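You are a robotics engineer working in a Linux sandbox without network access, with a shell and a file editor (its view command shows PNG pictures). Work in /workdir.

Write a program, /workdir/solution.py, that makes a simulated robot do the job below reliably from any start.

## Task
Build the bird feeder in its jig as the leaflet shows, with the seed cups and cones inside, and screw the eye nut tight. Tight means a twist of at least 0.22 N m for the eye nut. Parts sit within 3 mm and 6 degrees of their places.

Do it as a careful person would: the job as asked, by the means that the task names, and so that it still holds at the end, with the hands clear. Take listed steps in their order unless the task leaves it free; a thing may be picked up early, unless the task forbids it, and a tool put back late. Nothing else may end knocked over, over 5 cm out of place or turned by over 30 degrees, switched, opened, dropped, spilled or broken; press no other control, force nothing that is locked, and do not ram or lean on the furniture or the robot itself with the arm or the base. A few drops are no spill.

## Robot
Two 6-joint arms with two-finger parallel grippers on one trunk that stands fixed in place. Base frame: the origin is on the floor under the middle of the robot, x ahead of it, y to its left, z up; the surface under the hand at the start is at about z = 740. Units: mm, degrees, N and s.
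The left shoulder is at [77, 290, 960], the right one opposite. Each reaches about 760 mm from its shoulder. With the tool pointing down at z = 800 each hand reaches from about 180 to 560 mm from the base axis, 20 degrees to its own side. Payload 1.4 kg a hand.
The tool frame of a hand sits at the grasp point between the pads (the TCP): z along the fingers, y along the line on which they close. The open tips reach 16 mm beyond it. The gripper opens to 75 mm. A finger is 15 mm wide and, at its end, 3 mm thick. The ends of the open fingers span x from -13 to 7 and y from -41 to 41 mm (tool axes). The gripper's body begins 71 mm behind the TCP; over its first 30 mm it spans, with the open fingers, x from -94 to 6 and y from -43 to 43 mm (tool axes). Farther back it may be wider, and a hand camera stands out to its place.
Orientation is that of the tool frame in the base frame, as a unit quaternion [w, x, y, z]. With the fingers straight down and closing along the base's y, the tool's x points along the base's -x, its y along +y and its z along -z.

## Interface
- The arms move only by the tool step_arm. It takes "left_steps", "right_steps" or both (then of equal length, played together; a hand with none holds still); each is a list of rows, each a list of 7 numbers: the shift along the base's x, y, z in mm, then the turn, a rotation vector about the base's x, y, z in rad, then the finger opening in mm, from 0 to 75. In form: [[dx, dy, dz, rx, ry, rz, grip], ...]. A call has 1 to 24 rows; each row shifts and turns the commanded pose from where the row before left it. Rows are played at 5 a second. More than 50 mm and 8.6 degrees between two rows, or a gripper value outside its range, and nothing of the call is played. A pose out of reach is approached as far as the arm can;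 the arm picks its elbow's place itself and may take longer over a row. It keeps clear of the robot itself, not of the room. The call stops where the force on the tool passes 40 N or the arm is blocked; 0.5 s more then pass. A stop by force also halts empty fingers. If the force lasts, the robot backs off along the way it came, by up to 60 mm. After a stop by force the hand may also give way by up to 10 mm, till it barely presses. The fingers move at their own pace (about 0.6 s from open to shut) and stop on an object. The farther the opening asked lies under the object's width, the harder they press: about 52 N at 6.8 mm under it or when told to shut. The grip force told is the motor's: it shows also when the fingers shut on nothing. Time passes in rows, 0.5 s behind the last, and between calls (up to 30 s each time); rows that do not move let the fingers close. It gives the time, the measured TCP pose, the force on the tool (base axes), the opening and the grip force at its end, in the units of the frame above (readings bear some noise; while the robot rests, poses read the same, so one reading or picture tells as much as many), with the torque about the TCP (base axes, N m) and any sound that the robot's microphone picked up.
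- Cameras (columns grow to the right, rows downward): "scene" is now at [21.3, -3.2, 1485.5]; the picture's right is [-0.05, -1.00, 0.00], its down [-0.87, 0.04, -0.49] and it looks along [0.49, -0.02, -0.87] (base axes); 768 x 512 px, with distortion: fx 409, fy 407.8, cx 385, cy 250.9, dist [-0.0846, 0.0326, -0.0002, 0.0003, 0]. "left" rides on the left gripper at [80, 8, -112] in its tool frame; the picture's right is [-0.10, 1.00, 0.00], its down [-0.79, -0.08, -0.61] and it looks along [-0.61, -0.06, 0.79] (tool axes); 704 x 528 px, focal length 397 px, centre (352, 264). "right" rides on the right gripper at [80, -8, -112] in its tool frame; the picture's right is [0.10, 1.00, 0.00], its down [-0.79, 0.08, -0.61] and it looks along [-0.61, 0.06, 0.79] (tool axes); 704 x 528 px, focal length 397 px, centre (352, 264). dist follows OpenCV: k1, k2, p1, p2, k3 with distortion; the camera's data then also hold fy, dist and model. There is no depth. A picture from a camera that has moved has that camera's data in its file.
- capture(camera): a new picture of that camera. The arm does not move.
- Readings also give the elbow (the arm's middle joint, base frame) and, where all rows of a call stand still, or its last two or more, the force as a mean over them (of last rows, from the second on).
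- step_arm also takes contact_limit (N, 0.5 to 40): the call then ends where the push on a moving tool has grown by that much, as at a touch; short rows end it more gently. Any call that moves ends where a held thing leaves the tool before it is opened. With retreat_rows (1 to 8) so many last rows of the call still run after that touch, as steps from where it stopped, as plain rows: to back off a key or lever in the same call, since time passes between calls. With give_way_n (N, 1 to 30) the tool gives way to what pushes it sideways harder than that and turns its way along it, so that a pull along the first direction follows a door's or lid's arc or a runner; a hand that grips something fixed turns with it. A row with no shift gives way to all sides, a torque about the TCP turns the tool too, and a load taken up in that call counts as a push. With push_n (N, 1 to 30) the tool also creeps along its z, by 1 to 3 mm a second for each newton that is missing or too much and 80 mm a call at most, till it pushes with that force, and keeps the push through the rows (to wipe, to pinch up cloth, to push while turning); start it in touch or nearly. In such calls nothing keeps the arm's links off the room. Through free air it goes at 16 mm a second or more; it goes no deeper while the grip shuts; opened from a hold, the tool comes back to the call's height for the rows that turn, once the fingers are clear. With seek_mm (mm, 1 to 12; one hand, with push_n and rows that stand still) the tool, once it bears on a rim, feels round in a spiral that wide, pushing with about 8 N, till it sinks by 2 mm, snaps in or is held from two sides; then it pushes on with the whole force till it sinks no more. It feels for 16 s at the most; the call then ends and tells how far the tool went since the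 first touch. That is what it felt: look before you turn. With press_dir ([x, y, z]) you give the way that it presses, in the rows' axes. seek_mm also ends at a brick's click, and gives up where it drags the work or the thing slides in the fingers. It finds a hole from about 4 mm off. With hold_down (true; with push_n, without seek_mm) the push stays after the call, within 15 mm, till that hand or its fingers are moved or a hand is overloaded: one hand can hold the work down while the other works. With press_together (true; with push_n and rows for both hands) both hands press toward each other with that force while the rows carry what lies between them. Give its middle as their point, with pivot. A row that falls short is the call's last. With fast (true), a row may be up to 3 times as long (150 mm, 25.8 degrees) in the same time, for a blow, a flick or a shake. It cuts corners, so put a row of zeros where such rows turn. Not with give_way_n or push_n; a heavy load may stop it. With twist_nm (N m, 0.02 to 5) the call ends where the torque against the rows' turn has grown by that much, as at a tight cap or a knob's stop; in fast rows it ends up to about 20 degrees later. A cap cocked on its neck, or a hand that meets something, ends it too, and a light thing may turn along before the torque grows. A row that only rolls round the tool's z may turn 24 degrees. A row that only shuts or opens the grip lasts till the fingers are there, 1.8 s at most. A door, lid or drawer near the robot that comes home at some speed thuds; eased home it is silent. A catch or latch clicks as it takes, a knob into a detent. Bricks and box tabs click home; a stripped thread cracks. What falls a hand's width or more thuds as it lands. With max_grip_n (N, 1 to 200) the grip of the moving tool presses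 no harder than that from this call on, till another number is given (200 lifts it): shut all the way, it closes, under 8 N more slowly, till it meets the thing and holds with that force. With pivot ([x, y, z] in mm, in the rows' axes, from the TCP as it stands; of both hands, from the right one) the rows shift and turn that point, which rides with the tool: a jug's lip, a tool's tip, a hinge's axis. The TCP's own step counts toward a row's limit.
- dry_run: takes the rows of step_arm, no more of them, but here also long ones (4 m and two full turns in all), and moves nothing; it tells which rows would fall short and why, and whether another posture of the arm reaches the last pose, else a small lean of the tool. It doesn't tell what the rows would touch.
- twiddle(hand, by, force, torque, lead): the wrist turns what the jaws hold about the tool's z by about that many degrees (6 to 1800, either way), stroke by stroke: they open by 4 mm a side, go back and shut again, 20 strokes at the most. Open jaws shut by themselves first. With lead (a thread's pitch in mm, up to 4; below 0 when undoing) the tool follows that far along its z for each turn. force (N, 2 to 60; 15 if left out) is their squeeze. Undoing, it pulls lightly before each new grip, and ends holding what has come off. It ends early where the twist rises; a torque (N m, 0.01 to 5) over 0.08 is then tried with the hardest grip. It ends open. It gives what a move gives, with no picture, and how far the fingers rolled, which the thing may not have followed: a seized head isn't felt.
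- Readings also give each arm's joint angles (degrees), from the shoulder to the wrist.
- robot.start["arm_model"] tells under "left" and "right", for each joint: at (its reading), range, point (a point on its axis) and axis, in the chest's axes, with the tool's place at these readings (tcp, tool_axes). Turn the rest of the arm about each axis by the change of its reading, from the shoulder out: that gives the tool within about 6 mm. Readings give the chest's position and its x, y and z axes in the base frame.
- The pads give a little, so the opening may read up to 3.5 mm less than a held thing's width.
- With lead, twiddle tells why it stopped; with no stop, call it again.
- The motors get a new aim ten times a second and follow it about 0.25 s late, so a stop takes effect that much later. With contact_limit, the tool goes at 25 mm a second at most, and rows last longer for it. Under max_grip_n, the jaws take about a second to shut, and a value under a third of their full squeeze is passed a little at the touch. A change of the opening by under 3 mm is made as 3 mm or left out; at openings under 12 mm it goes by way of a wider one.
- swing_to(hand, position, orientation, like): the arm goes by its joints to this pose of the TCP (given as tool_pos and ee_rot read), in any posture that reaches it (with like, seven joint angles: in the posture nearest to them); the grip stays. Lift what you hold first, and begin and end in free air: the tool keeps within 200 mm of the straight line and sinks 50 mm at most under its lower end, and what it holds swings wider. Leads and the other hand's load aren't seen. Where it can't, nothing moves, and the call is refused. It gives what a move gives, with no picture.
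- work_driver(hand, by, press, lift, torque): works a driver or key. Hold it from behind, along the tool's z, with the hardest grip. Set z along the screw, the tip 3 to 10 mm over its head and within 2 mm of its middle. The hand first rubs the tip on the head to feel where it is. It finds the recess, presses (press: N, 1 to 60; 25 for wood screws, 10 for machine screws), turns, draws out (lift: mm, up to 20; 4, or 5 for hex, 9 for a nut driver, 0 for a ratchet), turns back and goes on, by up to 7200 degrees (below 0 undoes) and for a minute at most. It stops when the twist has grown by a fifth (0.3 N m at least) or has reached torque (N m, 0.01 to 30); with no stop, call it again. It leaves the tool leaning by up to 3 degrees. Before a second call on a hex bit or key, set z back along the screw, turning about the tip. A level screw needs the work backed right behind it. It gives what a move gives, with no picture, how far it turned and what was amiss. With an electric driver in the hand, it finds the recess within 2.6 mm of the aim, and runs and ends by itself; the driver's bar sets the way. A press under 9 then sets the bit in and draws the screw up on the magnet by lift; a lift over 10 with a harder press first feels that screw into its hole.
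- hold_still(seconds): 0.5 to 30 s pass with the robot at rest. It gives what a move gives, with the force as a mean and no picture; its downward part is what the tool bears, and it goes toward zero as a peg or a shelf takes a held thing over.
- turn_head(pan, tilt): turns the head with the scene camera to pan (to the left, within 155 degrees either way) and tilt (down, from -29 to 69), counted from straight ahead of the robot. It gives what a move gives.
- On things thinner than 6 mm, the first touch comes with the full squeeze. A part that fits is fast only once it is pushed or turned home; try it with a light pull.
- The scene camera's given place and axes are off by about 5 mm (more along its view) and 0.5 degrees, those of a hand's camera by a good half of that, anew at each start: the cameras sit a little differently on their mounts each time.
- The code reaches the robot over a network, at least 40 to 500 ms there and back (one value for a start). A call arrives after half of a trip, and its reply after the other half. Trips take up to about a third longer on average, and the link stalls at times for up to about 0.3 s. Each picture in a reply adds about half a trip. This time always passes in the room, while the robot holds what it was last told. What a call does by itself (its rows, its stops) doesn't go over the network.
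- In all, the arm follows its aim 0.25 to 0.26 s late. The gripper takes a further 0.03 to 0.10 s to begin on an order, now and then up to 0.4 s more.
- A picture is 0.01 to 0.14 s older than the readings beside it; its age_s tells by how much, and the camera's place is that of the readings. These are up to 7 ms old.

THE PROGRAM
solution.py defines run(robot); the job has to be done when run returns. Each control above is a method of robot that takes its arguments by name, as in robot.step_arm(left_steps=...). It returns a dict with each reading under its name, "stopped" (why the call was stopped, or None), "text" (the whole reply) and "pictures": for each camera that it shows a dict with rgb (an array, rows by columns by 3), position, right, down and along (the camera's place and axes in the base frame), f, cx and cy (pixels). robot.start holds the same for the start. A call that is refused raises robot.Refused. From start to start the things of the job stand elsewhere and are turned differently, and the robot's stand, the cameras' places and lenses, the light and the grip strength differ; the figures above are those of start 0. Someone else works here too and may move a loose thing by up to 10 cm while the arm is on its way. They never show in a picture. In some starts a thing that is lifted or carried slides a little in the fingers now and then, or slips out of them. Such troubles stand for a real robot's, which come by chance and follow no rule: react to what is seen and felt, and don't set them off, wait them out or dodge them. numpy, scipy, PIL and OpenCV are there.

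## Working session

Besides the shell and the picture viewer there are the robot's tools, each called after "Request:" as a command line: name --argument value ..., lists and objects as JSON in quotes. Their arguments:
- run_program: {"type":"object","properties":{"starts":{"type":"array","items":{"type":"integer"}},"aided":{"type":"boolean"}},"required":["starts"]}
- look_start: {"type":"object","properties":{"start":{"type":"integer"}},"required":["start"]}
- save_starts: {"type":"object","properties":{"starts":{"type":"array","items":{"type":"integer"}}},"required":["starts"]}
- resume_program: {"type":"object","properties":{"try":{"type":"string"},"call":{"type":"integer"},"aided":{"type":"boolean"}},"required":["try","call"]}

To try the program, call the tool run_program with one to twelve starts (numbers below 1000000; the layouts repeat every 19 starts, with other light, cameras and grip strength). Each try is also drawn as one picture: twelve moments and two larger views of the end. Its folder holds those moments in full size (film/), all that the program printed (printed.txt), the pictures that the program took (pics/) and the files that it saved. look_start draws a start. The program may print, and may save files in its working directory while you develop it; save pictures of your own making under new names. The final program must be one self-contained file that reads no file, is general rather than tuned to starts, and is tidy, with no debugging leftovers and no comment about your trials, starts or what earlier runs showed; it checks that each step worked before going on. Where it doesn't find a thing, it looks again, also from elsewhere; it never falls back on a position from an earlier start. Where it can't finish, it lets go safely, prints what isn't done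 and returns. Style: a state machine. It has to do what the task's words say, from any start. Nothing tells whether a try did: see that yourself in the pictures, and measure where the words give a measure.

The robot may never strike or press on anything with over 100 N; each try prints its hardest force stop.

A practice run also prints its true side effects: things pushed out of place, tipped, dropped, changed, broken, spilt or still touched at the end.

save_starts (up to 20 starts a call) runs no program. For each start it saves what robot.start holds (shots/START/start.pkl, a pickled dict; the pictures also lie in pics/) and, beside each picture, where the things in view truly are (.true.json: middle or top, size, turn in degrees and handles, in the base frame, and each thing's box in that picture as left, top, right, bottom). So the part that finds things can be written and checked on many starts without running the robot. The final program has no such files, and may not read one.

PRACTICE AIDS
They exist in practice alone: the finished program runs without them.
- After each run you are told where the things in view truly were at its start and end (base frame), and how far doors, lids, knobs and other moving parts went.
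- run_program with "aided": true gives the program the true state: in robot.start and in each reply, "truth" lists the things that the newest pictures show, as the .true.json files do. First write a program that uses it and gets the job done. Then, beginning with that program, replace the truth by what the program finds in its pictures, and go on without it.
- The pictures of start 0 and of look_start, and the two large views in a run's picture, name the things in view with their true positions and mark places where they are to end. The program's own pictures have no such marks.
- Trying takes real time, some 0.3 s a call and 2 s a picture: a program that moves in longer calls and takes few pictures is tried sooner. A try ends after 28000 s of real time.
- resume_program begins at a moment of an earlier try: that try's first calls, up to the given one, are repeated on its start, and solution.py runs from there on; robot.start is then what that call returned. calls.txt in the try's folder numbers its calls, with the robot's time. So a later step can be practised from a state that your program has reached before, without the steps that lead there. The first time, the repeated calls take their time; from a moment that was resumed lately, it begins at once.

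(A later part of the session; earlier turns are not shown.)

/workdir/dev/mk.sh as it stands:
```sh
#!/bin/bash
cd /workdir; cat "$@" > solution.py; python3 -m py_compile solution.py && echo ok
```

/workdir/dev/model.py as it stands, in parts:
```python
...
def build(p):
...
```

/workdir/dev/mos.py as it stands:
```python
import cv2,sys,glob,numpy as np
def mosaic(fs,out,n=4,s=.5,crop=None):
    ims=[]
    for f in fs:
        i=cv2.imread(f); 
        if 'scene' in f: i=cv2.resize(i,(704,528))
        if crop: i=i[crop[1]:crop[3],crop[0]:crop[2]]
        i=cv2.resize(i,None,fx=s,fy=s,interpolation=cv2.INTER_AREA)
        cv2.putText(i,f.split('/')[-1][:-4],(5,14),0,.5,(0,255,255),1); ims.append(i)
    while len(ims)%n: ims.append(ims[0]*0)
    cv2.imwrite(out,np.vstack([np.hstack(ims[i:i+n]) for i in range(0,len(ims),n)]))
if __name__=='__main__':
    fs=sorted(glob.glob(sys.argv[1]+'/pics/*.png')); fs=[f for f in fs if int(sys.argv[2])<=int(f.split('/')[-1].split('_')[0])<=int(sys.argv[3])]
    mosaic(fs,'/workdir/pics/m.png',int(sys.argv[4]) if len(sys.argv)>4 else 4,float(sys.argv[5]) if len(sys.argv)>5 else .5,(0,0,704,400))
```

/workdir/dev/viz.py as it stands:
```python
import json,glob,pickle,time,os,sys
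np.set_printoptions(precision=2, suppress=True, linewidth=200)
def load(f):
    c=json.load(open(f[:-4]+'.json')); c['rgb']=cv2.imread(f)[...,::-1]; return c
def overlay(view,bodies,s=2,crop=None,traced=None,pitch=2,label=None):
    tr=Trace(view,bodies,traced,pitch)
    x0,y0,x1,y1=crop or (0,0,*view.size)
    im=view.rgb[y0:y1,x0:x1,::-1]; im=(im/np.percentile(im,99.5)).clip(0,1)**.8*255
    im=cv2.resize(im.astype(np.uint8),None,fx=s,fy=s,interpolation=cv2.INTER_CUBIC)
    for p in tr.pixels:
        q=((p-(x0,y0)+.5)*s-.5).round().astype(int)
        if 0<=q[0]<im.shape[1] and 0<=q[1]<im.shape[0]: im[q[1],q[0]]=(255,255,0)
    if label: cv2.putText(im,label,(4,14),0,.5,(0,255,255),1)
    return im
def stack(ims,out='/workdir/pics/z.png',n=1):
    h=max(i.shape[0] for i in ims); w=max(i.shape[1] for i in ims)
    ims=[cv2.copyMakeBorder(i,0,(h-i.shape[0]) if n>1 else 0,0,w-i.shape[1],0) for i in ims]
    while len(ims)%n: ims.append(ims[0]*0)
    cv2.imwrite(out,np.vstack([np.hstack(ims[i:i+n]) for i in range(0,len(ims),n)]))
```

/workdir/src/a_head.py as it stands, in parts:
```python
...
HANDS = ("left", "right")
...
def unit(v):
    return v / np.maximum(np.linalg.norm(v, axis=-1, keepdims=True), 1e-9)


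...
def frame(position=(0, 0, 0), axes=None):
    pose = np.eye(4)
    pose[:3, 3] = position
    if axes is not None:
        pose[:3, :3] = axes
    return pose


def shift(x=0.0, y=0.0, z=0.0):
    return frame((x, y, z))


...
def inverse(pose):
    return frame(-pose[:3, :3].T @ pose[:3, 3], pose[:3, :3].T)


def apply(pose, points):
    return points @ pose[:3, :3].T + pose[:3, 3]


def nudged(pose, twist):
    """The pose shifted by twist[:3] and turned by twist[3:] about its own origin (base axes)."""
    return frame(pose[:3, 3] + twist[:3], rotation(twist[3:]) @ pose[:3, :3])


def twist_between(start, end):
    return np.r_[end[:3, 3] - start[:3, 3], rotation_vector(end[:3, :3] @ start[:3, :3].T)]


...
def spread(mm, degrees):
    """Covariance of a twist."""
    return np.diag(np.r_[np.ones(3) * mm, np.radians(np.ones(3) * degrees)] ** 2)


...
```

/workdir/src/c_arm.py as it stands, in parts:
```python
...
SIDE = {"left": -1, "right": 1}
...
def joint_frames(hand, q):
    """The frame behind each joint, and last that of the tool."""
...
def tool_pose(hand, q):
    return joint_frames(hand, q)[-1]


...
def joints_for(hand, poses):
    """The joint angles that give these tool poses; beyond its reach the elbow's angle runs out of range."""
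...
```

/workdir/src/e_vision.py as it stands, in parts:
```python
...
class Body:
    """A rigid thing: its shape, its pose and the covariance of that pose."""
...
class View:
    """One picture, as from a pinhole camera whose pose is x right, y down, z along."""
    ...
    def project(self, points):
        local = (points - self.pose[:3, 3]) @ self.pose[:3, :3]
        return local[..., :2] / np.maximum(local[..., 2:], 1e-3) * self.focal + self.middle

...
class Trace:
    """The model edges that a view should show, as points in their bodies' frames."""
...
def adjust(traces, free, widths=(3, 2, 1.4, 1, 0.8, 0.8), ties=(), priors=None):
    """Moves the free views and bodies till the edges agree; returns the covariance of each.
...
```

Request:
run_program --starts '[3,8]'

```text
start 3: the program ran to its end; ended at 53 s after 44 calls; force stops 0; side effects: none; picture: runs/007_start3/film.png
truly, at the start (base frame, mm): feeder gable middle [485.0, -175.0, 811.0], turned 0.0 degrees; feeder gable middle [485.0, -225.0, 811.0], turned 0.0 degrees; side rail middle [485.0, -280.0, 771.0], turned 0.0 degrees; side rail middle [485.0, -330.0, 771.0], turned 0.0 degrees; ridge beam middle [465.0, -425.0, 760.0], turned 162.0 degrees; roof slat middle [485.0, 117.0, 759.0], turned 0.0 degrees; roof slat middle [485.0, 177.0, 759.0], turned 0.0 degrees; roof slat middle [485.0, 237.0, 759.0], turned 0.0 degrees; roof slat middle [485.0, 297.0, 759.0], turned 0.0 degrees; ridge board middle [518.0, 428.0, 753.0], turned 89.0 degrees; perch middle [317.0, 117.0, 761.0], turned -90.0 degrees; perch middle [317.0, 159.0, 761.0], turned -90.0 degrees; perch middle [317.0, 201.0, 761.0], turned -90.0 degrees; perch middle [317.0, 243.0, 761.0], turned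 -90.0 degrees; seed cup middle [444.0, 458.0, 760.0], turned 61.0 degrees; seeded cone middle [354.0, -159.0, 775.0], turned 61.0 degrees
truly, at the end (base frame, mm): feeder gable middle [486.0, -122.0, 783.0], turned 0.0 degrees; feeder gable middle [485.0, -225.0, 811.0], turned 0.0 degrees; side rail middle [485.0, -280.0, 771.0], turned 0.0 degrees; side rail middle [485.0, -330.0, 771.0], turned 0.0 degrees; ridge beam middle [465.0, -425.0, 760.0], turned 162.0 degrees; roof slat middle [485.0, 117.0, 759.0], turned 0.0 degrees; roof slat middle [485.0, 177.0, 759.0], turned 0.0 degrees; roof slat middle [485.0, 237.0, 759.0], turned 0.0 degrees; roof slat middle [485.0, 297.0, 759.0], turned 0.0 degrees; ridge board middle [518.0, 428.0, 753.0], turned 89.0 degrees; perch middle [318.0, 117.0, 761.0], turned -90.0 degrees; perch middle [318.0, 159.0, 761.0], turned -90.0 degrees; perch middle [318.0, 201.0, 761.0], turned -90.0 degrees; perch middle [318.0, 243.0, 761.0], turned -90.0 degrees; seed cup middle [444.0, 458.0, 760.0], turned 61.0 degrees; seeded cone middle [354.0, -159.0, 775.0], turned 61.0 degrees
-1.4, 0.5] [-2.5, -1.7, 2.8]
25.3 -0.4 [-0.21 -0.21  0.37 -0.11 -0.04  0.14] [-0.27 -0.49  0.23  0.29  0.01 -0.93] [1.1, -1.1, -0.4] [-0.6, 0.0, -0.2]
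26.2 -0.6 [-0.49 -0.19  0.28 -0.1  -0.49 -0.32] [-0.53 -0.53  0.73 -0.45 -0.43 -0.99] [1.6, -1.3, -0.3] [1.6, 0.7, 0.0]
27.2 -0.6 [-0.53 -0.36  0.53 -0.38 -0.68 -0.45] [-0.55 -0.52  0.69 -0.52 -0.52 -0.88] [0.8, -1.1, -1.1] [1.4, 0.8, 0.7]
28.3 -0.6 [-0.53 -0.36  0.53 -0.38 -0.68 -0.45] [-0.56 -0.53  0.7  -0.53 -0.53 -0.89] [1.6, -1.0, -0.4] [0.8, 1.0, 0.4]
29.5 1.2 [ 1.3   1.15 -1.31  1.44  1.27  1.11] [ 1.25  1.17 -1.45  1.61  1.4   1.4 ] [0.5, 0.1, 0.2] [-2.9, -1.2, 1.3]
30.4 1.2 [ 1.32  1.13 -1.15  1.47  1.36  1.36] [ 1.22  1.16 -1.45  1.73  1.39  1.39] [1.6, -0.4, -0.1] [-2.3, -1.4, -0.1]
31.4 1.2 [ 1.3   1.13 -1.12  1.44  1.36  1.35] [ 1.22  1.18 -1.5   1.76  1.39  1.39] [1.0, 0.2, -0.4] [-1.8, -0.8, 0.6]
32.4 -1.0 [-0.91 -0.76  0.87 -0.47 -0.69 -0.62] [-0.83 -0.57  0.78 -0.54 -0.53 -0.57] [2.9, -1.3, 0.4] [2.3, 0.2, -0.8]
33.4 -1.0 [-0.93 -0.86  1.01 -1.31 -1.17 -1.07] [-0.85 -0.59  0.71 -0.71 -0.99 -0.92] [0.9, -0.8, -0.4] [2.0, 1.2, -0.7]
34.4 -1.0 [-0.93 -0.86  1.01 -1.31 -1.17 -1.07] [-0.85 -0.59  0.71 -0.71 -0.99 -0.92] [1.7, -0.5, 1.3] [2.6, 1.4, -0.1]
35.4 1.2 [ 1.25  0.74 -0.8   0.78  0.87  0.96] [ 1.26  0.91 -1.    0.8   0.85  1.04] [-1.7, 0.5, -1.6] [-2.2, -1.5, -0.7]
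36.4 0.0 [ 0.02  0.44 -0.31  0.71  0.61  0.69] [ 0.28  0.41 -0.25  0.86  0.83  0.71] [1.5, -0.7, 0.9] [2.7, 1.7, -1.1]
37.4 -1.2 [-1.06 -0.92  0.95 -0.89 -1.05 -0.97] [-0.93 -0.97  1.21 -1.01 -0.86 -1.22] [2.6, -1.1, 0.1] [2.3, 1.9, 0.0]
38.4 0.0 [-0.12 -0.27  0.33 -0.78 -0.66 -0.53] [-0.06 -0.39  0.51 -1.09 -0.74 -0.85] [-0.8, 1.7, 1.1] [-1.7, -1.1, -0.4]
39.4 0.0 [-0.11 -0.26  0.31 -0.61 -0.58 -0.41] [-0.03 -0.35  0.39 -0.73 -0.52 -0.52] [-1.0, 0.5, -0.4] [-2.0, -1.1, -0.1]
41.0 2.0 [ 1.96  1.67 -1.54  2.12  2.73  2.39] [ 2.1   1.82 -1.73  2.33  2.57  2.42] [-1.9, 1.7, -0.6] [-2.4, -1.0, -0.1]
42.5 -2.0 [-1.89 -1.86  2.19 -2.77 -2.26 -2.51] [-1.89 -1.78  2.03 -2.38 -2.46 -2.4 ] [2.2, -1.1, -0.2] [1.1, 1.9, -0.8]
44.1 0.0 [-0.2  -0.48  0.7  -0.95 -0.71 -0.84] [ 0.07 -0.27  0.24 -0.4  -0.46 -0.41] [-3.2, 1.0, -0.9] [-2.9, -2.2, 0.1]
45.7 2.0 [ 1.91  1.64 -1.71  2.32  2.47  2.36] [ 2.23  1.49 -1.34  2.07  2.88  2.54] [-2.3, 1.0, -0.3] [-1.5, -0.7, -0.7]
47.3 0.0 [0.1  0.01 0.29 0.03 0.59 0.62] [0.26 0.07 0.16 0.38 0.77 0.44] [3.1, -1.9, 1.0] [2.0, -0.1, -0.7]
[ 0.09 -0.03  0.35  0.01  0.58  0.62] [0.32 0.05 0.14 0.42 0.94 0.55]

start 8: the program ran to its end; ended at 60 s after 44 calls; force stops 0; side effects: none; picture: runs/007_start8/film.png
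truly, at the start (base frame, mm): feeder gable middle [535.0, -275.0, 811.0], turned 0.0 degrees; feeder gable middle [535.0, -325.0, 811.0], turned 0.0 degrees; side rail middle [535.0, -380.0, 771.0], turned 0.0 degrees; side rail middle [535.0, -430.0, 771.0], turned 0.0 degrees; ridge beam middle [575.0, -511.0, 760.0], turned -162.0 degrees; roof slat middle [535.0, 17.0, 759.0], turned 0.0 degrees; roof slat middle [535.0, 77.0, 759.0], turned 0.0 degrees; roof slat middle [535.0, 137.0, 759.0], turned 0.0 degrees; roof slat middle [535.0, 197.0, 759.0], turned 0.0 degrees; ridge board middle [438.0, 269.0, 761.0], turned 169.0 degrees; perch middle [367.0, 17.0, 761.0], turned -90.0 degrees; perch middle [367.0, 59.0, 761.0], turned -90.0 degrees; perch middle [367.0, 101.0, 761.0], turned -90.0 degrees; perch middle [367.0, 143.0, 761.0], turned -90.0 degrees; seed cup middle [483.0, 370.0, 760.0], turned 28.0 degrees; seeded cone middle [378.0, -47.0, 775.0], turned 173.0 degrees
truly, at the end (base frame, mm): feeder gable middle [535.0, -275.0, 811.0], turned 0.0 degrees; feeder gable middle [535.0, -325.0, 811.0], turned 0.0 degrees; side rail middle [535.0, -380.0, 771.0], turned 0.0 degrees; side rail middle [535.0, -430.0, 771.0], turned 0.0 degrees; roof slat middle [535.0, 17.0, 759.0], turned 0.0 degrees; roof slat middle [535.0, 77.0, 759.0], turned 0.0 degrees; roof slat middle [535.0, 137.0, 759.0], turned 0.0 degrees; roof slat middle [535.0, 197.0, 759.0], turned 0.0 degrees; ridge board middle [438.0, 269.0, 761.0], turned 169.0 degrees; perch middle [367.0, 17.0, 761.0], turned -90.0 degrees; perch middle [367.0, 59.0, 761.0], turned -90.0 degrees; perch middle [367.0, 101.0, 761.0], turned -90.0 degrees; perch middle [367.0, 143.0, 761.0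], turned -90.0 degrees; seed cup middle [483.0, 370.0, 760.0], turned 28.0 degrees; seeded cone middle [378.0, -47.0, 775.0], turned 173.0 degrees; seed cup middle [420.0, 383.0, 760.0], turned -141.0 degrees
0.2, -1.6]
29.1 -0.4 [-0.3  -0.2   0.36 -0.01 -0.13 -0.16] [-0.46 -0.03  0.    0.39 -0.34 -0.23] [1.6, -0.9, 0.1] [2.0, 1.1, 0.1]
30.2 -0.6 [-0.52 -0.31  0.6  -0.48 -0.3  -0.37] [-0.45 -0.18  0.31  0.09 -0.37 -0.38] [1.2, -1.5, -1.1] [0.7, 0.3, 0.0]
31.4 -0.6 [-0.52 -0.34  0.65 -0.66 -0.37 -0.49] [-0.45 -0.17  0.24  0.14 -0.34 -0.28] [0.7, -0.2, -1.0] [0.6, 0.2, -1.9]
32.5 -0.6 [-0.53 -0.34  0.66 -0.66 -0.37 -0.5 ] [-0.46 -0.16  0.21  0.17 -0.34 -0.29] [1.3, -0.7, -0.3] [0.0, 0.1, -0.4]
33.7 1.2 [ 1.01  0.8  -0.75  0.75  1.05  0.93] [ 1.21  1.05 -1.22  0.87  1.08  1.04] [-2.0, 1.6, -1.5] [-1.3, -0.3, -0.4]
34.9 1.2 [ 1.08  0.86 -0.85  1.06  1.37  1.33] [ 1.22  1.19 -1.44  1.42  1.46  1.17] [-1.4, 0.5, -0.2] [-1.7, -1.8, 1.0]
36.0 1.2 [ 1.08  0.86 -0.85  1.06  1.37  1.33] [ 1.23  1.19 -1.46  1.45  1.47  1.18] [-0.9, 0.8, -0.3] [-2.2, -2.3, -0.1]
37.2 -1.0 [-0.91 -0.64  0.99 -0.71 -0.71 -0.72] [-0.74 -0.42  0.47 -0.27 -0.44 -0.76] [1.8, -1.0, 0.1] [1.5, 1.3, -0.6]
38.4 -1.0 [-0.98 -0.78  1.21 -1.35 -1.18 -1.22] [-0.82 -0.52  0.54 -0.64 -1.05 -1.15] [2.4, -1.7, 0.1] [1.7, 1.8, -0.1]
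39.5 -1.0 [-0.97 -0.8   1.23 -1.35 -1.18 -1.22] [-0.82 -0.52  0.54 -0.64 -1.05 -1.15] [2.3, -1.0, 0.0] [1.6, 1.6, -0.1]
40.7 1.2 [ 1.02  0.75 -0.51  0.45  0.82  0.73] [ 1.37  0.99 -1.12  0.72  0.87  0.97] [-1.9, 0.4, -0.1] [-1.7, -1.0, -0.4]
41.9 0.0 [ 0.22  0.58 -0.48  0.8   0.74  0.76] [ 0.39  0.32 -0.27  1.    0.88  0.8 ] [1.1, 0.1, -0.1] [1.5, 2.5, -1.1]
43.0 -1.2 [-1.04 -1.12  1.23 -1.13 -1.14 -1.18] [-0.93 -0.89  1.08 -0.93 -0.86 -0.84] [1.4, -1.6, 0.2] [2.6, 1.4, -0.1]
44.3 0.0 [-0.23 -0.36  0.38 -0.64 -0.75 -0.74] [ 0.05 -0.49  0.48 -0.94 -0.75 -0.62] [-1.9, 0.5, -1.0] [-1.9, -1.0, -0.5]
45.5 0.0 [-0.12 -0.25  0.22 -0.19 -0.38 -0.55] [ 0.13 -0.45  0.42 -0.89 -0.45 -0.46] [1.6, -0.7, 0.5] [-2.5, -1.0, 0.9]
47.2 2.0 [ 2.03  1.63 -1.4   2.2   2.82  2.68] [ 1.98  1.58 -1.46  2.07  2.36  2.6 ] [-1.6, 2.0, -0.8] [-2.2, -1.5, 0.1]
49.0 -2.0 [-1.92 -1.9   2.21 -2.86 -2.23 -2.55] [-1.69 -1.91  2.29 -2.5  -2.17 -2.39] [1.5, -0.5, -0.3] [2.8, 1.7, -0.6]
50.7 0.0 [ 0.01 -0.48  0.64 -0.73 -0.05 -0.36] [ 0.1  -0.42  0.71 -1.1  -0.42 -0.37] [-2.1, 0.7, -0.3] [-1.6, -1.0, -0.7]
52.5 2.0 [ 1.67  1.7  -1.38  2.01  2.65  2.34] [ 2.03  1.72 -1.57  2.06  2.38  2.63] [-1.0, 1.0, 0.2] [-2.2, -1.5, 0.0]
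54.2 0.0 [-0.1   0.13  0.22  0.05  0.47  0.21] [ 0.23 -0.08  0.61  0.12  0.57  0.63] [1.1, -0.9, -0.7] [0.9, 0.4, -0.7]
[-0.12  0.09  0.27  0.04  0.46  0.19] [ 0.23 -0.08  0.56  0.16  0.57  0.62]
```

```bash
cd /workdir; cat runs/007_start8/printed.txt | cut -c1-130; head -12 runs/007_start8/calls.txt | cut -c1-250
```

```text
1.2 0.8425929546356201 [-0.07 -0.08 -0.33  3.03 -0.8   0.96]
3.0 1.3422489166259766 [-0.13 -0.29  0.26  1.62 -1.36 -0.69]
4.2 0.0 [-0.02 -0.02 -0.23  0.5  -0.44  0.39] [ 0.03 -0.14  0.    0.79 -0.61 -0.37] [-1.2, 0.2, 1.1] [-2.0, -1.3, 1.1]
5.4 0.0 [-0.01 -0.04 -0.2   0.5  -0.44  0.4 ] [ 0.04 -0.13 -0.01  0.79 -0.6  -0.36] [-0.4, 0.3, -0.2] [-1.7, -0.3, 0.6]
6.5 0.2 [ 0.02  0.01 -0.16  0.56 -0.37  0.43] [ 0.13 -0.14  0.07  0.63 -0.56 -0.29] [1.1, -0.6, 0.0] [-2.1, -1.5, 0.3]
7.7 0.4 [ 0.26  0.43 -0.65  0.47  0.11  0.38] [ 0.19  0.07 -0.22  0.64 -0.32  0.07] [-1.1, 1.2, -0.2] [0.8, 0.0, 0.3]
8.9 0.6 [ 0.3   0.46 -0.7   0.53  0.22  0.4 ] [ 0.55  0.28 -0.45  0.61  0.19  0.6 ] [-0.8, -0.1, -0.7] [-2.8, -0.3, -0.9]
10.1 0.8 [ 0.56  0.57 -0.8   0.84  0.65  0.63] [ 0.64  0.36 -0.28  0.63  0.46  0.7 ] [-2.4, 1.2, -1.2] [-1.4, -1.3, -0.4]
11.2 1.0 [ 0.78  0.64 -0.88  0.92  0.81  0.84] [ 0.84  0.54 -0.41  0.77  0.89  1.18] [0.5, -0.8, 1.4] [-1.2, -0.4, 0.7]
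12.4 1.2 [ 1.04  0.95 -0.95  1.11  1.19  1.09] [ 1.04  1.29 -1.47  1.32  1.15  1.07] [-1.6, 1.5, 0.0] [-1.7, -1.3, 0.1]
13.7 1.4 [ 1.3   1.24 -1.01  1.34  1.87  1.76] [ 1.2   1.31 -1.39  1.4   1.38  1.35] [-2.5, 1.5, -0.3] [-0.9, -0.2, 0.5]
14.8 1.6 [ 1.32  1.48 -1.31  1.61  1.78  1.8 ] [ 1.45  1.54 -1.68  1.82  1.58  1.92] [-1.4, 1.1, -0.6] [-0.4, -0.1, 1.0]
16.0 1.6 [ 1.37  1.5  -1.37  1.7   1.89  1.85] [ 1.45  1.54 -1.68  1.82  1.58  1.92] [-1.5, 1.0, -1.4] [-1.2, -1.3, 0.4]
17.2 1.6 [ 1.4   1.44 -1.27  1.57  1.94  1.87] [ 1.45  1.53 -1.64  1.79  1.58  1.93] [-1.5, 0.0, -0.4] [-0.1, -0.4, 0.1]
18.4 1.4 [ 1.39  1.45 -1.33  1.71  1.89  1.86] [ 1.37  1.38 -1.35  1.63  1.72  2.02] [-1.5, 1.4, -0.9] [1.4, 0.0, 0.6]
19.6 1.2 [ 1.23  1.39 -1.31  1.69  1.77  1.83] [ 1.07  1.42 -1.2   1.62  1.68  1.81] [-0.1, 0.0, 0.3] [2.5, 1.5, -0.7]
20.7 1.0 [ 1.1   1.43 -1.33  1.66  1.74  1.7 ] [ 0.92  1.4  -1.39  1.95  1.67  1.95] [-0.7, -0.7, -1.7] [1.4, 2.1, -0.1]
21.9 0.8 [ 0.95  0.97 -0.63  1.39  1.71  1.56] [ 0.84  1.35 -1.34  1.82  1.63  1.86] [0.2, -0.3, 0.4] [0.1, 0.3, -1.8]
23.1 0.6 [ 0.75  0.86 -0.74  1.4   1.27  1.5 ] [ 0.58  0.73 -0.6   1.55  1.25  1.14] [1.2, -2.3, -0.1] [2.2, 1.4, -0.6]
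24.3 0.4 [ 0.5   0.9  -0.79  1.28  0.99  1.16] [ 0.39  0.73 -0.56  1.47  1.16  0.98] [0.0, -0.4, -0.1] [1.2, 0.8, -0.6]
25.6 0.2 [ 0.5   0.43 -0.3   0.75  0.97  1.13] [ 0.1   0.45 -0.47  1.24  0.49  0.54] [0.0, -1.1, -1.2] [2.6, 2.0, -0.3]
26.7 0.0 [ 0.23  0.47 -0.34  0.62  0.69  0.77] [ 0.04  0.27 -0.04  0.71  0.45  0.4 ] [2.0, -2.0, -0.6] [2.4, 1.7, -0.6]
27.9 -0.2 [-0.08  0.14 -0.04  0.37  0.06  0.17] [-0.18  0.25 -0.12  0.64  0.33  0.19] [2.3, -1.4, 0.4] [0.1, 0.2, -1.6]
29.1 -0.4 [-0.3  -0.2   0.36 -0.01 -0.13 -0.16] [-0.46 -0.03  0.    0.39 -0.34 -0.23] [1.6, -0.9, 0.1] [2.0, 1.1, 0.1]
30.2 -0.6 [-0.52 -0.31  0.6  -0.48 -0.3  -0.37] [-0.45 -0.18  0.31  0.09 -0.37 -0.38] [1.2, -1.5, -1.1] [0.7, 0.3, 0.0]
31.4 -0.6 [-0.52 -0.34  0.65 -0.66 -0.37 -0.49] [-0.45 -0.17  0.24  0.14 -0.34 -0.28] [0.7, -0.2, -1.0] [0.6, 0.2, -1.9]
32.5 -0.6 [-0.53 -0.34  0.66 -0.66 -0.37 -0.5 ] [-0.46 -0.16  0.21  0.17 -0.34 -0.29] [1.3, -0.7, -0.3] [0.0, 0.1, -0.4]
33.7 1.2 [ 1.01  0.8  -0.75  0.75  1.05  0.93] [ 1.21  1.05 -1.22  0.87  1.08  1.04] [-2.0, 1.6, -1.5] [-1.3, -0.3, -0.4]
34.9 1.2 [ 1.08  0.86 -0.85  1.06  1.37  1.33] [ 1.22  1.19 -1.44  1.42  1.46  1.17] [-1.4, 0.5, -0.2] [-1.7, -1.8, 1.0]
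36.0 1.2 [ 1.08  0.86 -0.85  1.06  1.37  1.33] [ 1.23  1.19 -1.46  1.45  1.47  1.18] [-0.9, 0.8, -0.3] [-2.2, -2.3, -0.1]
37.2 -1.0 [-0.91 -0.64  0.99 -0.71 -0.71 -0.72] [-0.74 -0.42  0.47 -0.27 -0.44 -0.76] [1.8, -1.0, 0.1] [1.5, 1.3, -0.6]
38.4 -1.0 [-0.98 -0.78  1.21 -1.35 -1.18 -1.22] [-0.82 -0.52  0.54 -0.64 -1.05 -1.15] [2.4, -1.7, 0.1] [1.7, 1.8, -0.1]
39.5 -1.0 [-0.97 -0.8   1.23 -1.35 -1.18 -1.22] [-0.82 -0.52  0.54 -0.64 -1.05 -1.15] [2.3, -1.0, 0.0] [1.6, 1.6, -0.1]
40.7 1.2 [ 1.02  0.75 -0.51  0.45  0.82  0.73] [ 1.37  0.99 -1.12  0.72  0.87  0.97] [-1.9, 0.4, -0.1] [-1.7, -1.0, -0.4]
41.9 0.0 [ 0.22  0.58 -0.48  0.8   0.74  0.76] [ 0.39  0.32 -0.27  1.    0.88  0.8 ] [1.1, 0.1, -0.1] [1.5, 2.5, -1.1]
43.0 -1.2 [-1.04 -1.12  1.23 -1.13 -1.14 -1.18] [-0.93 -0.89  1.08 -0.93 -0.86 -0.84] [1.4, -1.6, 0.2] [2.6, 1.4, -0.1]
44.3 0.0 [-0.23 -0.36  0.38 -0.64 -0.75 -0.74] [ 0.05 -0.49  0.48 -0.94 -0.75 -0.62] [-1.9, 0.5, -1.0] [-1.9, -1.0, -0.5]
45.5 0.0 [-0.12 -0.25  0.22 -0.19 -0.38 -0.55] [ 0.13 -0.45  0.42 -0.89 -0.45 -0.46] [1.6, -0.7, 0.5] [-2.5, -1.0, 0.9]
47.2 2.0 [ 2.03  1.63 -1.4   2.2   2.82  2.68] [ 1.98  1.58 -1.46  2.07  2.36  2.6 ] [-1.6, 2.0, -0.8] [-2.2, -1.5, 0.1]
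49.0 -2.0 [-1.92 -1.9   2.21 -2.86 -2.23 -2.55] [-1.69 -1.91  2.29 -2.5  -2.17 -2.39] [1.5, -0.5, -0.3] [2.8, 1.7, -0.6]
50.7 0.0 [ 0.01 -0.48  0.64 -0.73 -0.05 -0.36] [ 0.1  -0.42  0.71 -1.1  -0.42 -0.37] [-2.1, 0.7, -0.3] [-1.6, -1.0, -0.7]
52.5 2.0 [ 1.67  1.7  -1.38  2.01  2.65  2.34] [ 2.03  1.72 -1.57  2.06  2.38  2.63] [-1.0, 1.0, 0.2] [-2.2, -1.5, 0.0]
54.2 0.0 [-0.1   0.13  0.22  0.05  0.47  0.21] [ 0.23 -0.08  0.61  0.12  0.57  0.63] [1.1, -0.9, -0.7] [0.9, 0.4, -0.7]
[-0.12  0.09  0.27  0.04  0.46  0.19] [ 0.23 -0.08  0.56  0.16  0.57  0.62]
1 1.2 s swing_to
2 3.0 s swing_to
3 4.2 s step_arm
4 5.4 s step_arm
5 6.5 s step_arm
6 7.7 s step_arm
7 8.9 s step_arm
8 10.1 s step_arm
9 11.2 s step_arm
10 12.4 s step_arm
11 13.7 s step_arm
12 14.8 s step_arm
```

View /workdir/runs/007_start3/film.png

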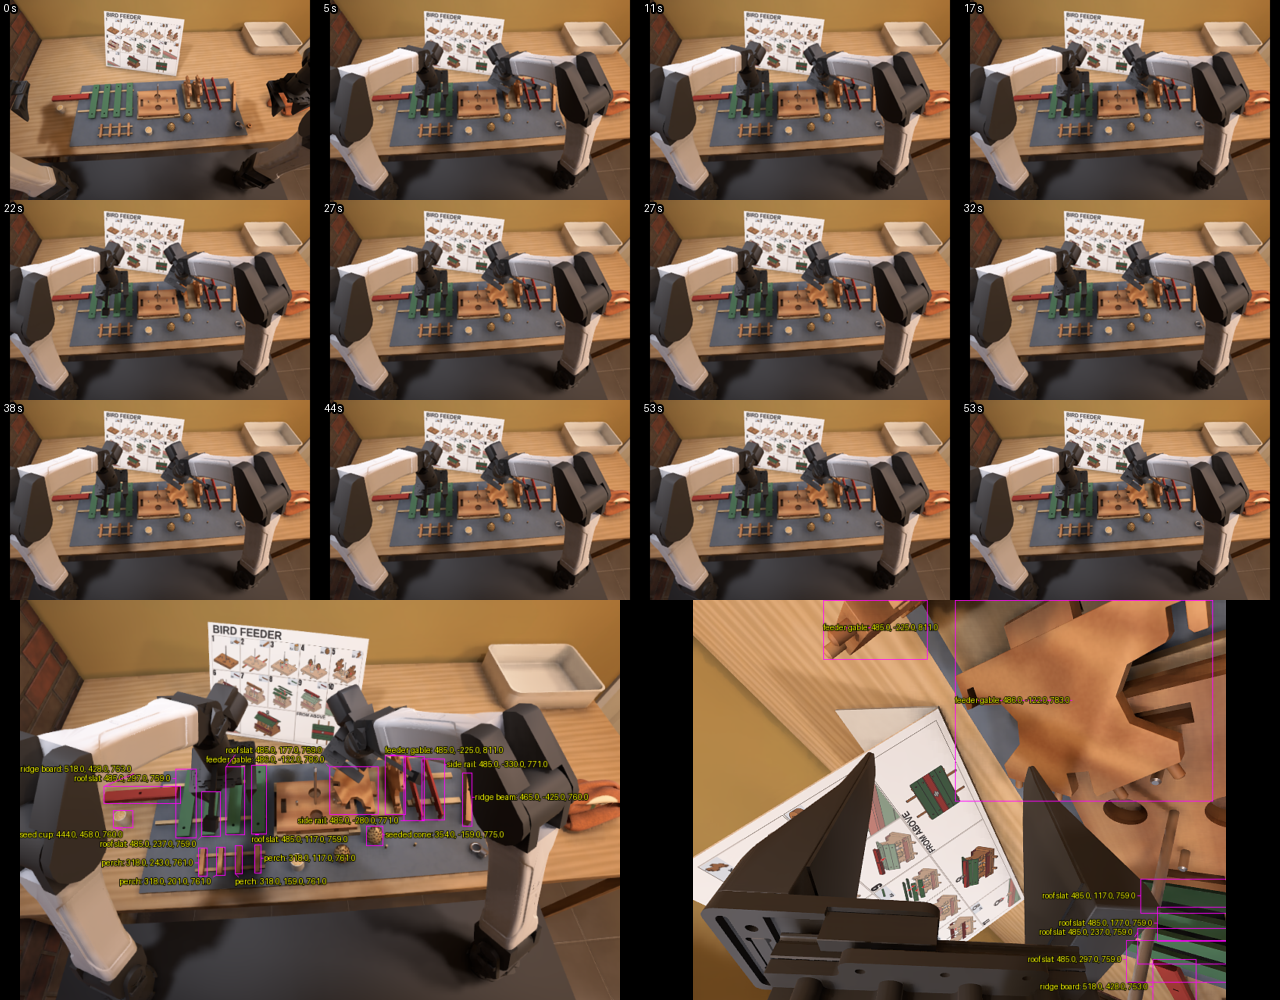

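```bash
cd /workdir && cat > dev/t8.py <<'EOF'
for f in('src/a_head.py','src/b_shapes.py','src/c_arm.py','src/e_vision.py','dev/model.py','dev/viz.py'): exec(open('/workdir/'+f).read())
from scipy.optimize import least_squares
def mount(h):
    p=np.array([80,8 if h=='left' else -8,-112.]); al=unit(np.array([0,0,-9.])-p); r=unit(np.cross(al,Z)); r*=np.sign(r[1]); return frame(p,np.array([r,np.cross(al,r),al]).T)
par,PO=pickle.load(open('dev/par5.pkl','rb'))
S,B=build(par); K=shift(395,-25,778); bodies=[Body(S[n],K@p) for n,p in B]
def grav(h,q):
    F=joint_frames(h,q); pts=[(1,(0,0,130),1.0),(2,(0,0,130),1.0),(3,(0,0,40),.4),(4,(0,0,40),.4),(5,(10,0,70),.6)]
    axes = F[range(6), :3, (2, 1, 1, 1, 0, 2)] * np.array([SIDE[h], 1, 1, 1, SIDE[h], SIDE[h]])[:, None]
    t=np.zeros(6)
    for k,c,m in pts:
        p=apply(F[k],np.array(c,float))
        for j in range(k+1): t[j]+=axes[j]@np.cross(p-F[j,:3,3],(0,0,-9.81*m))/1000
    return t
for h in HANDS:
    D=[]
    for f,p in PO.items():
        if h not in f: continue
        v=View(load(f)); v.pose=p
        cov=adjust([Trace(v,bodies)],[v],(1.4,1,.8,.8))[v]
        q=joints_for(h,v.told@inverse(mount(h)))
        D.append((q,v.pose,cov,grav(h,q),f[-13:-10]))
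    for mode in(0,1,2):
        def res(x,raw=False):
            R=[]
            for q,P,cov,g,_ in D:
                M=nudged(np.eye(4),x[12:18]*[1,1,1,.01,.01,.01])@tool_pose(h,q+x[:6]+(mode>0)*x[18:24]*g+(mode>1)*(x[24:30]*np.sin(np.radians(q))+x[30:36]*np.cos(np.radians(q))))@nudged(mount(h),x[6:12]*[1,1,1,.01,.01,.01])
                e=twist_between(M,P)
                R.append(e*[1,1,1,57,57,57] if raw else np.linalg.solve(np.linalg.cholesky(cov+spread(.5,.1)),e))
            return np.array(R) if raw else np.r_[np.ravel(R),x[:6]/2,x[6:9]/2.5,x[9:12]/.5,x[12:15]/1,x[15:18]/.02,x[18:24]/1,x[24:]/1]
        x=least_squares(res,np.zeros(36)).x; print(h,mode,x.reshape(6,6),sep='\n'); R=res(x,True); print('rms',R.std(0))
        if mode==1:
            for r,d in zip(R,D): print(d[4],d[0].round(),d[3],r,np.sqrt(np.diag(d[2]))*[1,1,1,57,57,57])
EOF
python3 dev/t8.py
```

```text
left
0
[[ 1.13  0.01  0.06 -0.67  4.12  1.67]
 [-2.83 -1.67 -0.5  -0.29 -0.29  0.01]
 [-1.71 -2.92  0.02  0.02 -0.02  0.  ]
 [ 0.    0.    0.    0.    0.    0.  ]
 [ 0.    0.    0.    0.    0.    0.  ]
 [ 0.    0.    0.    0.    0.    0.  ]]
rms [0.2  0.58 0.35 0.2  0.17 0.15]
left
1
[[ 1.09 -0.59  0.55 -0.39  4.1   1.62]
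 [-2.48 -1.67  1.31 -0.24 -0.59  0.02]
 [-1.68 -3.31  0.    0.01 -0.02  0.  ]
 [ 0.    0.07 -0.16  0.77  1.58  0.01]
 [ 0.    0.    0.    0.    0.    0.  ]
 [ 0.    0.    0.    0.    0.    0.  ]]
rms [0.28 0.53 0.37 0.16 0.1  0.13]
/05 [40. 28. 72. 65. 92. 11.] [ 0.    8.58  5.03  0.3  -0.01 -0.  ] [-0.22 -0.23  0.41  0.07  0.07  0.05] [0.16 0.11 0.14 0.02 0.03 0.01]
/05 [ 21.  26.  82.  60.  63. -65.] [0.   8.27 5.01 0.28 0.21 0.  ] [ 0.24 -0.05  0.48  0.03 -0.05  0.15] [0.15 0.09 0.21 0.03 0.02 0.02]
/05 [ 25.  18.  97.  36.  50. -49.] [ 0.    7.61  5.27  0.62  0.29 -0.  ] [ 0.47  0.13 -0.29  0.1   0.01 -0.11] [0.11 0.2  0.24 0.03 0.02 0.02]
/06 [ 13.  24.  89.  62.  81. -66.] [0.   7.86 4.76 0.09 0.04 0.  ] [ 0.   -0.24  0.58  0.03 -0.    0.22] [0.16 0.07 0.1  0.02 0.03 0.01]
/06 [16. 19. 93. 58. 92. 15.] [ 0.    7.3   4.87  0.18 -0.01 -0.  ] [-0.01  0.76 -0.27 -0.05  0.09 -0.03] [0.24 0.2  0.15 0.03 0.05 0.02]
/06 [ 31.   8. 134.  13. 104.  27.] [ 0.    5.33  4.26  0.55 -0.1   0.  ] [ 0.11  0.36 -0.15  0.13 -0.01 -0.17] [0.05 0.08 0.07 0.01 0.02 0.02]
/06 [ 27.   4. 134.  33.  95.  27.] [ 0.    4.61  4.13  0.18 -0.02 -0.  ] [-0.24 -0.36 -0.33  0.12 -0.15 -0.04] [0.05 0.07 0.08 0.02 0.02 0.01]
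/07 [ 26.  -6. 143.  28.  77. -41.] [0.   3.56 4.28 0.32 0.09 0.  ] [-0.67 -1.31  0.08  0.2  -0.23  0.07] [0.08 0.05 0.09 0.01 0.02 0.01]
/07 [-30.  12. 114.  55.  81. -89.] [ 0.    5.92  4.41 -0.    0.03 -0.  ] [-0.16  0.56 -0.68 -0.1  -0.04  0.12] [0.23 0.1  0.2  0.02 0.03 0.02]
/07 [-42.  -7. 148.  22.  82. -22.] [ 0.    3.27  4.18  0.39  0.05 -0.  ] [ 0.08  0.14 -0.17 -0.41 -0.05 -0.21] [0.31 0.36 0.38 0.11 0.06 0.04]
/07 [-12.   7. 128.  25.  85. -12.] [ 0.    5.46  4.49  0.44  0.03 -0.  ] [ 0.14  0.04 -0.01 -0.14 -0.2  -0.06] [0.11 0.12 0.16 0.03 0.03 0.02]
left
2
[[ 1.35 -0.72  0.32  0.11  4.4   1.62]
 [-2.48 -1.7   0.91 -0.24 -0.53  0.02]
 [-2.01 -3.27  0.38  0.01 -0.02  0.  ]
 [-0.    0.09 -0.13  0.96  0.87 -0.01]
 [-0.06 -0.15 -0.02 -0.23 -0.31 -0.14]
 [-0.28  0.26 -0.17 -0.83  0.19 -0.05]]
rms [0.25 0.49 0.3  0.17 0.08 0.09]
right
0
[[ 0.36 -0.13  0.81  1.5   1.89  1.09]
 [ 5.4   0.12 -5.41  0.31 -0.94  0.02]
 [10.67  1.27  0.32 -0.02 -0.01  0.01]
 [ 0.    0.    0.    0.    0.    0.  ]
 [ 0.    0.    0.    0.    0.    0.  ]
 [ 0.    0.    0.    0.    0.    0.  ]]
rms [2.81 0.69 1.2  0.33 0.42 0.19]
right
1
[[ 0.36 -0.58  1.4   1.64  1.98  1.12]
 [ 5.7   0.2  -4.64  0.13 -0.92  0.01]
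 [10.56  1.38 -0.15 -0.01 -0.01  0.01]
 [ 0.    0.05 -0.18  0.68 -0.25  0.02]
 [ 0.    0.    0.    0.    0.    0.  ]
 [ 0.    0.    0.    0.    0.    0.  ]]
rms [2.75 0.69 1.26 0.3  0.44 0.2 ]
005 [ 44.  34.  63.  72. 100.  42.] [ 0.    9.11  4.94  0.24 -0.05 -0.  ] [-1.53  0.46 -0.45 -0.08 -0.1   0.14] [0.15 0.1  0.1  0.01 0.03 0.01]
007 [ 37.  40.  52.  78.  87. -21.] [0.   9.64 4.83 0.19 0.01 0.  ] [-0.25  1.58  0.79 -0.36 -0.33 -0.05] [0.13 0.14 0.16 0.03 0.02 0.02]
009 [ 21.  26.  82.  61.  63. -64.] [ 0.    8.28  4.98  0.25  0.2  -0.  ] [ 0.9  -0.31  0.89 -0.58 -0.16 -0.26] [0.13 0.1  0.17 0.02 0.02 0.02]
012 [ 48.  18. 106.  34. 101.  26.] [ 0.    7.25  4.97  0.51 -0.08 -0.  ] [-0.02 -0.44 -0.8  -0.2  -0.17  0.22] [0.08 0.07 0.09 0.01 0.02 0.02]
015 [ 58.  20. 116.  21. 122.  50.] [ 0.    7.09  4.54  0.51 -0.24  0.  ] [ 0.61 -1.15 -0.91 -0.19 -0.09 -0.01] [0.04 0.08 0.08 0.01 0.02 0.02]
017 [ 47.  12. 132.   0. 108.  23.] [ 0.    5.97  4.37  0.79 -0.12  0.  ] [ 1.02 -0.79 -0.65 -0.12 -0.31 -0.07] [0.04 0.07 0.08 0.01 0.02 0.02]
021 [12. 20. 88. 63. 92. 12.] [ 0.    7.51  4.89  0.17 -0.   -0.  ] [-1.36  0.12  0.54  0.33  0.01  0.04] [0.13 0.09 0.09 0.02 0.03 0.01]
025 [ -2.  18.  91.  67.  66. -80.] [ 0.    7.15  4.78  0.06  0.17 -0.  ] [ 0.26  0.27  0.46 -0.2   0.01 -0.12] [0.12 0.06 0.1  0.01 0.02 0.02]
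027 [-13.  12. 106.  57.  52. -81.] [ 0.    6.32  4.71  0.12  0.31 -0.  ] [-0.07 -1.05  0.2  -0.14 -0.02 -0.1 ] [0.12 0.07 0.1  0.01 0.02 0.02]
029 [-18.  21.  98.  60.  65. -87.] [ 0.    7.34  4.6   0.03  0.19 -0.  ] [ 0.54  0.62  0.09  0.17 -0.28 -0.08] [0.13 0.07 0.11 0.01 0.02 0.02]
033 [-4. 21. 96. 54. 89. -5.] [0.   7.44 4.78 0.16 0.   0.  ] [-0.88 -0.42 -0.24  0.44  0.09  0.14] [0.13 0.13 0.09 0.03 0.03 0.02]
035 [-32.  21. 102.  52.  66. -80.] [0.   7.26 4.56 0.1  0.18 0.  ] [-0.48  0.13 -1.26  0.28 -0.23 -0.24] [0.18 0.09 0.19 0.02 0.04 0.02]
038 [-21.  29.  88.  57.  90.   8.] [ 0.    8.37  4.68  0.08  0.01 -0.  ] [11.18 -1.06  4.67  0.35  1.7   0.53] [0.62 0.38 0.35 0.09 0.13 0.04]
040 [ -6.   2. 124.  50.  90.  -5.] [ 0.    4.65  4.43  0.04 -0.01  0.  ] [-0.66 -0.12 -0.18  0.36  0.03 -0.2 ] [0.16 0.19 0.15 0.03 0.03 0.03]
042 [-19.   4. 138.  26.  86. -18.] [ 0.    4.52  4.03  0.27  0.02 -0.  ] [-0.62  0.61 -0.11  0.39 -0.07 -0.27] [0.13 0.16 0.17 0.03 0.03 0.03]
045 [  2.   1. 141.  24.  90.   2.] [ 0.    4.11  4.01  0.3   0.   -0.  ] [ 0.03  0.1   0.32  0.33 -0.14  0.09] [0.11 0.13 0.11 0.02 0.03 0.02]
047 [ 39.   6. 128.  32.  94.  18.] [ 0.    5.2   4.39  0.3  -0.02 -0.  ] [ 0.59 -0.19 -0.22 -0.04 -0.16  0.15] [0.08 0.09 0.1  0.01 0.02 0.02]
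right
2
[[ 0.25 -0.45 -0.28  1.64  3.62  0.84]
 [ 5.94  0.23 -5.06  0.23 -0.48 -0.  ]
 [ 9.51  0.78 -0.46  0.   -0.    0.01]
 [-0.    0.08  0.05  0.58  0.53  0.01]
 [-0.11  0.5   0.08  0.3  -1.76 -0.51]
 [ 0.24 -0.31 -0.79 -0.34 -0.94  0.38]]
rms [2.59 0.57 1.25 0.27 0.43 0.15]
```

```bash
cd /workdir
python3 - <<'EOF'
import cv2,numpy as np
ims=[cv2.resize(cv2.imread(f'shots/{s}/pics/000_scene.png'),None,fx=.65,fy=.65,interpolation=cv2.INTER_AREA) for s in (1,5,7,10,12,13,15,17,18)]
cv2.imwrite('pics/z.png',np.vstack([np.hstack(ims[i:i+3]) for i in(0,3,6)]))
EOF
```

```text
(no output)
```

View /workdir/pics/z.png

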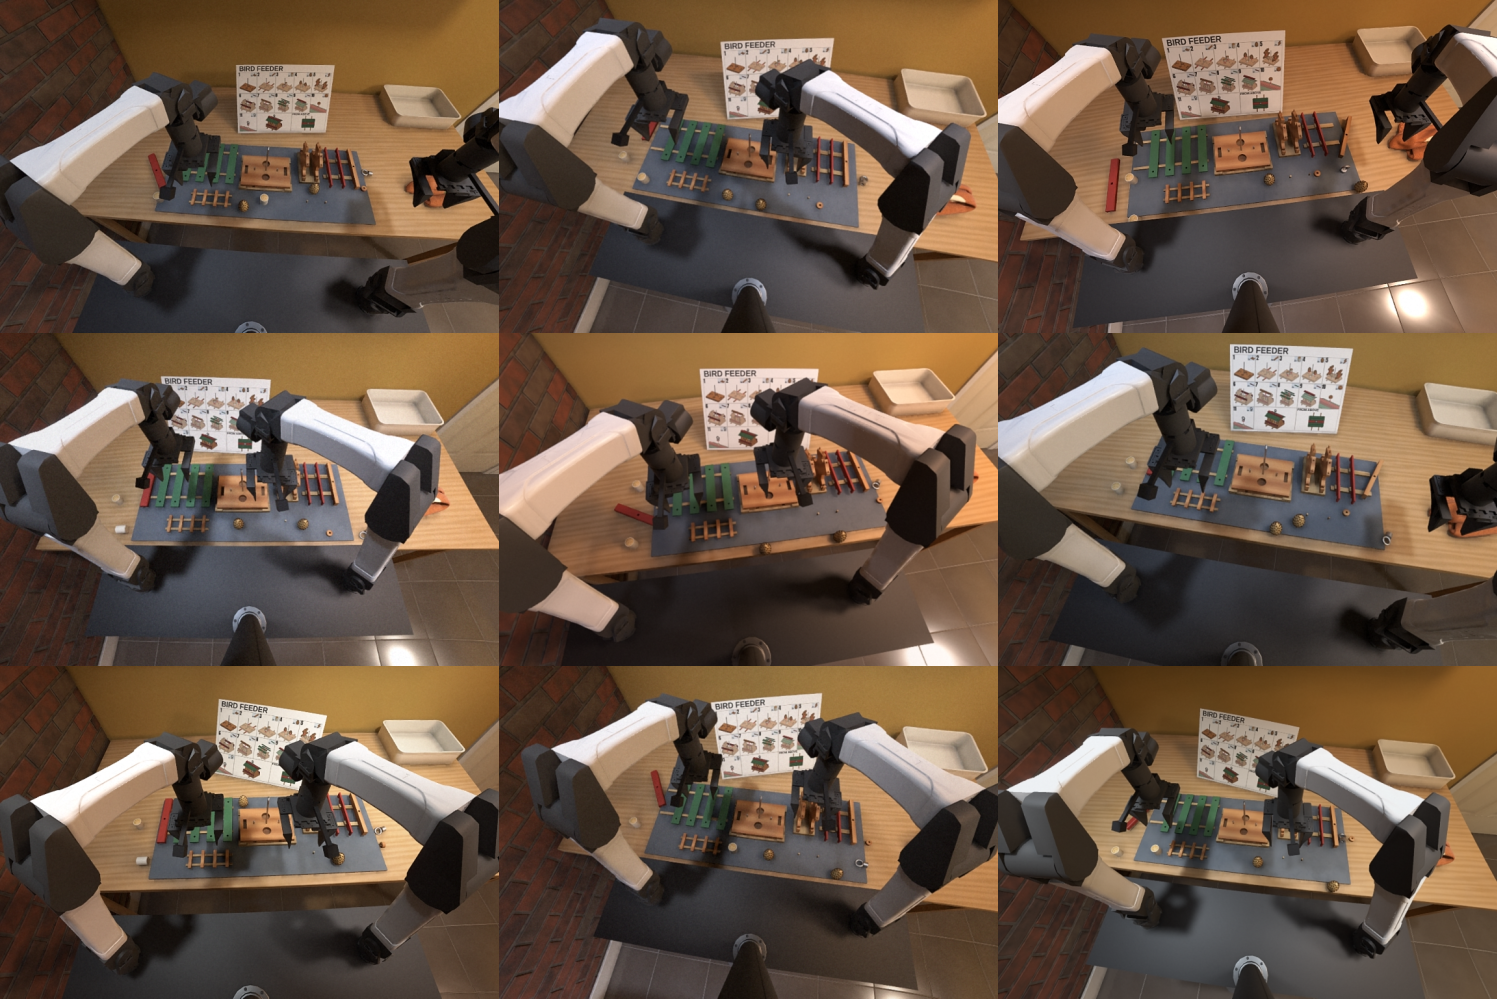

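```bash
cd /workdir && cat > dev/t9.py <<'EOF'
for f in('src/a_head.py','src/b_shapes.py','src/c_arm.py','src/e_vision.py','dev/viz.py'): exec(open('/workdir/'+f).read())
ims=[]
for s in (7,10):
    st=pickle.load(open(f'shots/{s}/start.pkl','rb')); v=View(st['pictures']['scene']); print(v.pose, st['head pan, tilt'])
    im=(v.rgb[...,::-1]/255)**.6*255; im=im.astype(np.uint8).copy()
    for z in (893,):
        for x in range(-100,201,50):
            for y in range(-400,401,100):
                p=v.project(np.array([x,y,z])).round().astype(int); cv2.circle(im,tuple(map(int,p)),2,(0,255,255) if x%100==0 else (0,0,255),-1)
    ims.append(cv2.resize(im[200:],None,fx=1.8,fy=1.8))
stack(ims)
EOF
python3 dev/t9.py; python3 dev/mos.py runs/005_start7 38 79 4 .5
```

```text
[[  -0.12   -0.9     0.42   15.8 ]
 [  -0.99    0.1    -0.05   -7.1 ]
 [  -0.     -0.42   -0.91 1480.8 ]
 [   0.      0.      0.      1.  ]] [-6.6, 65.0]
[[   0.     -0.89    0.45   18.6 ]
 [  -1.     -0.      0.      0.  ]
 [   0.     -0.45   -0.89 1482.8 ]
 [   0.      0.      0.      1.  ]] [0.0, 63.2]
```

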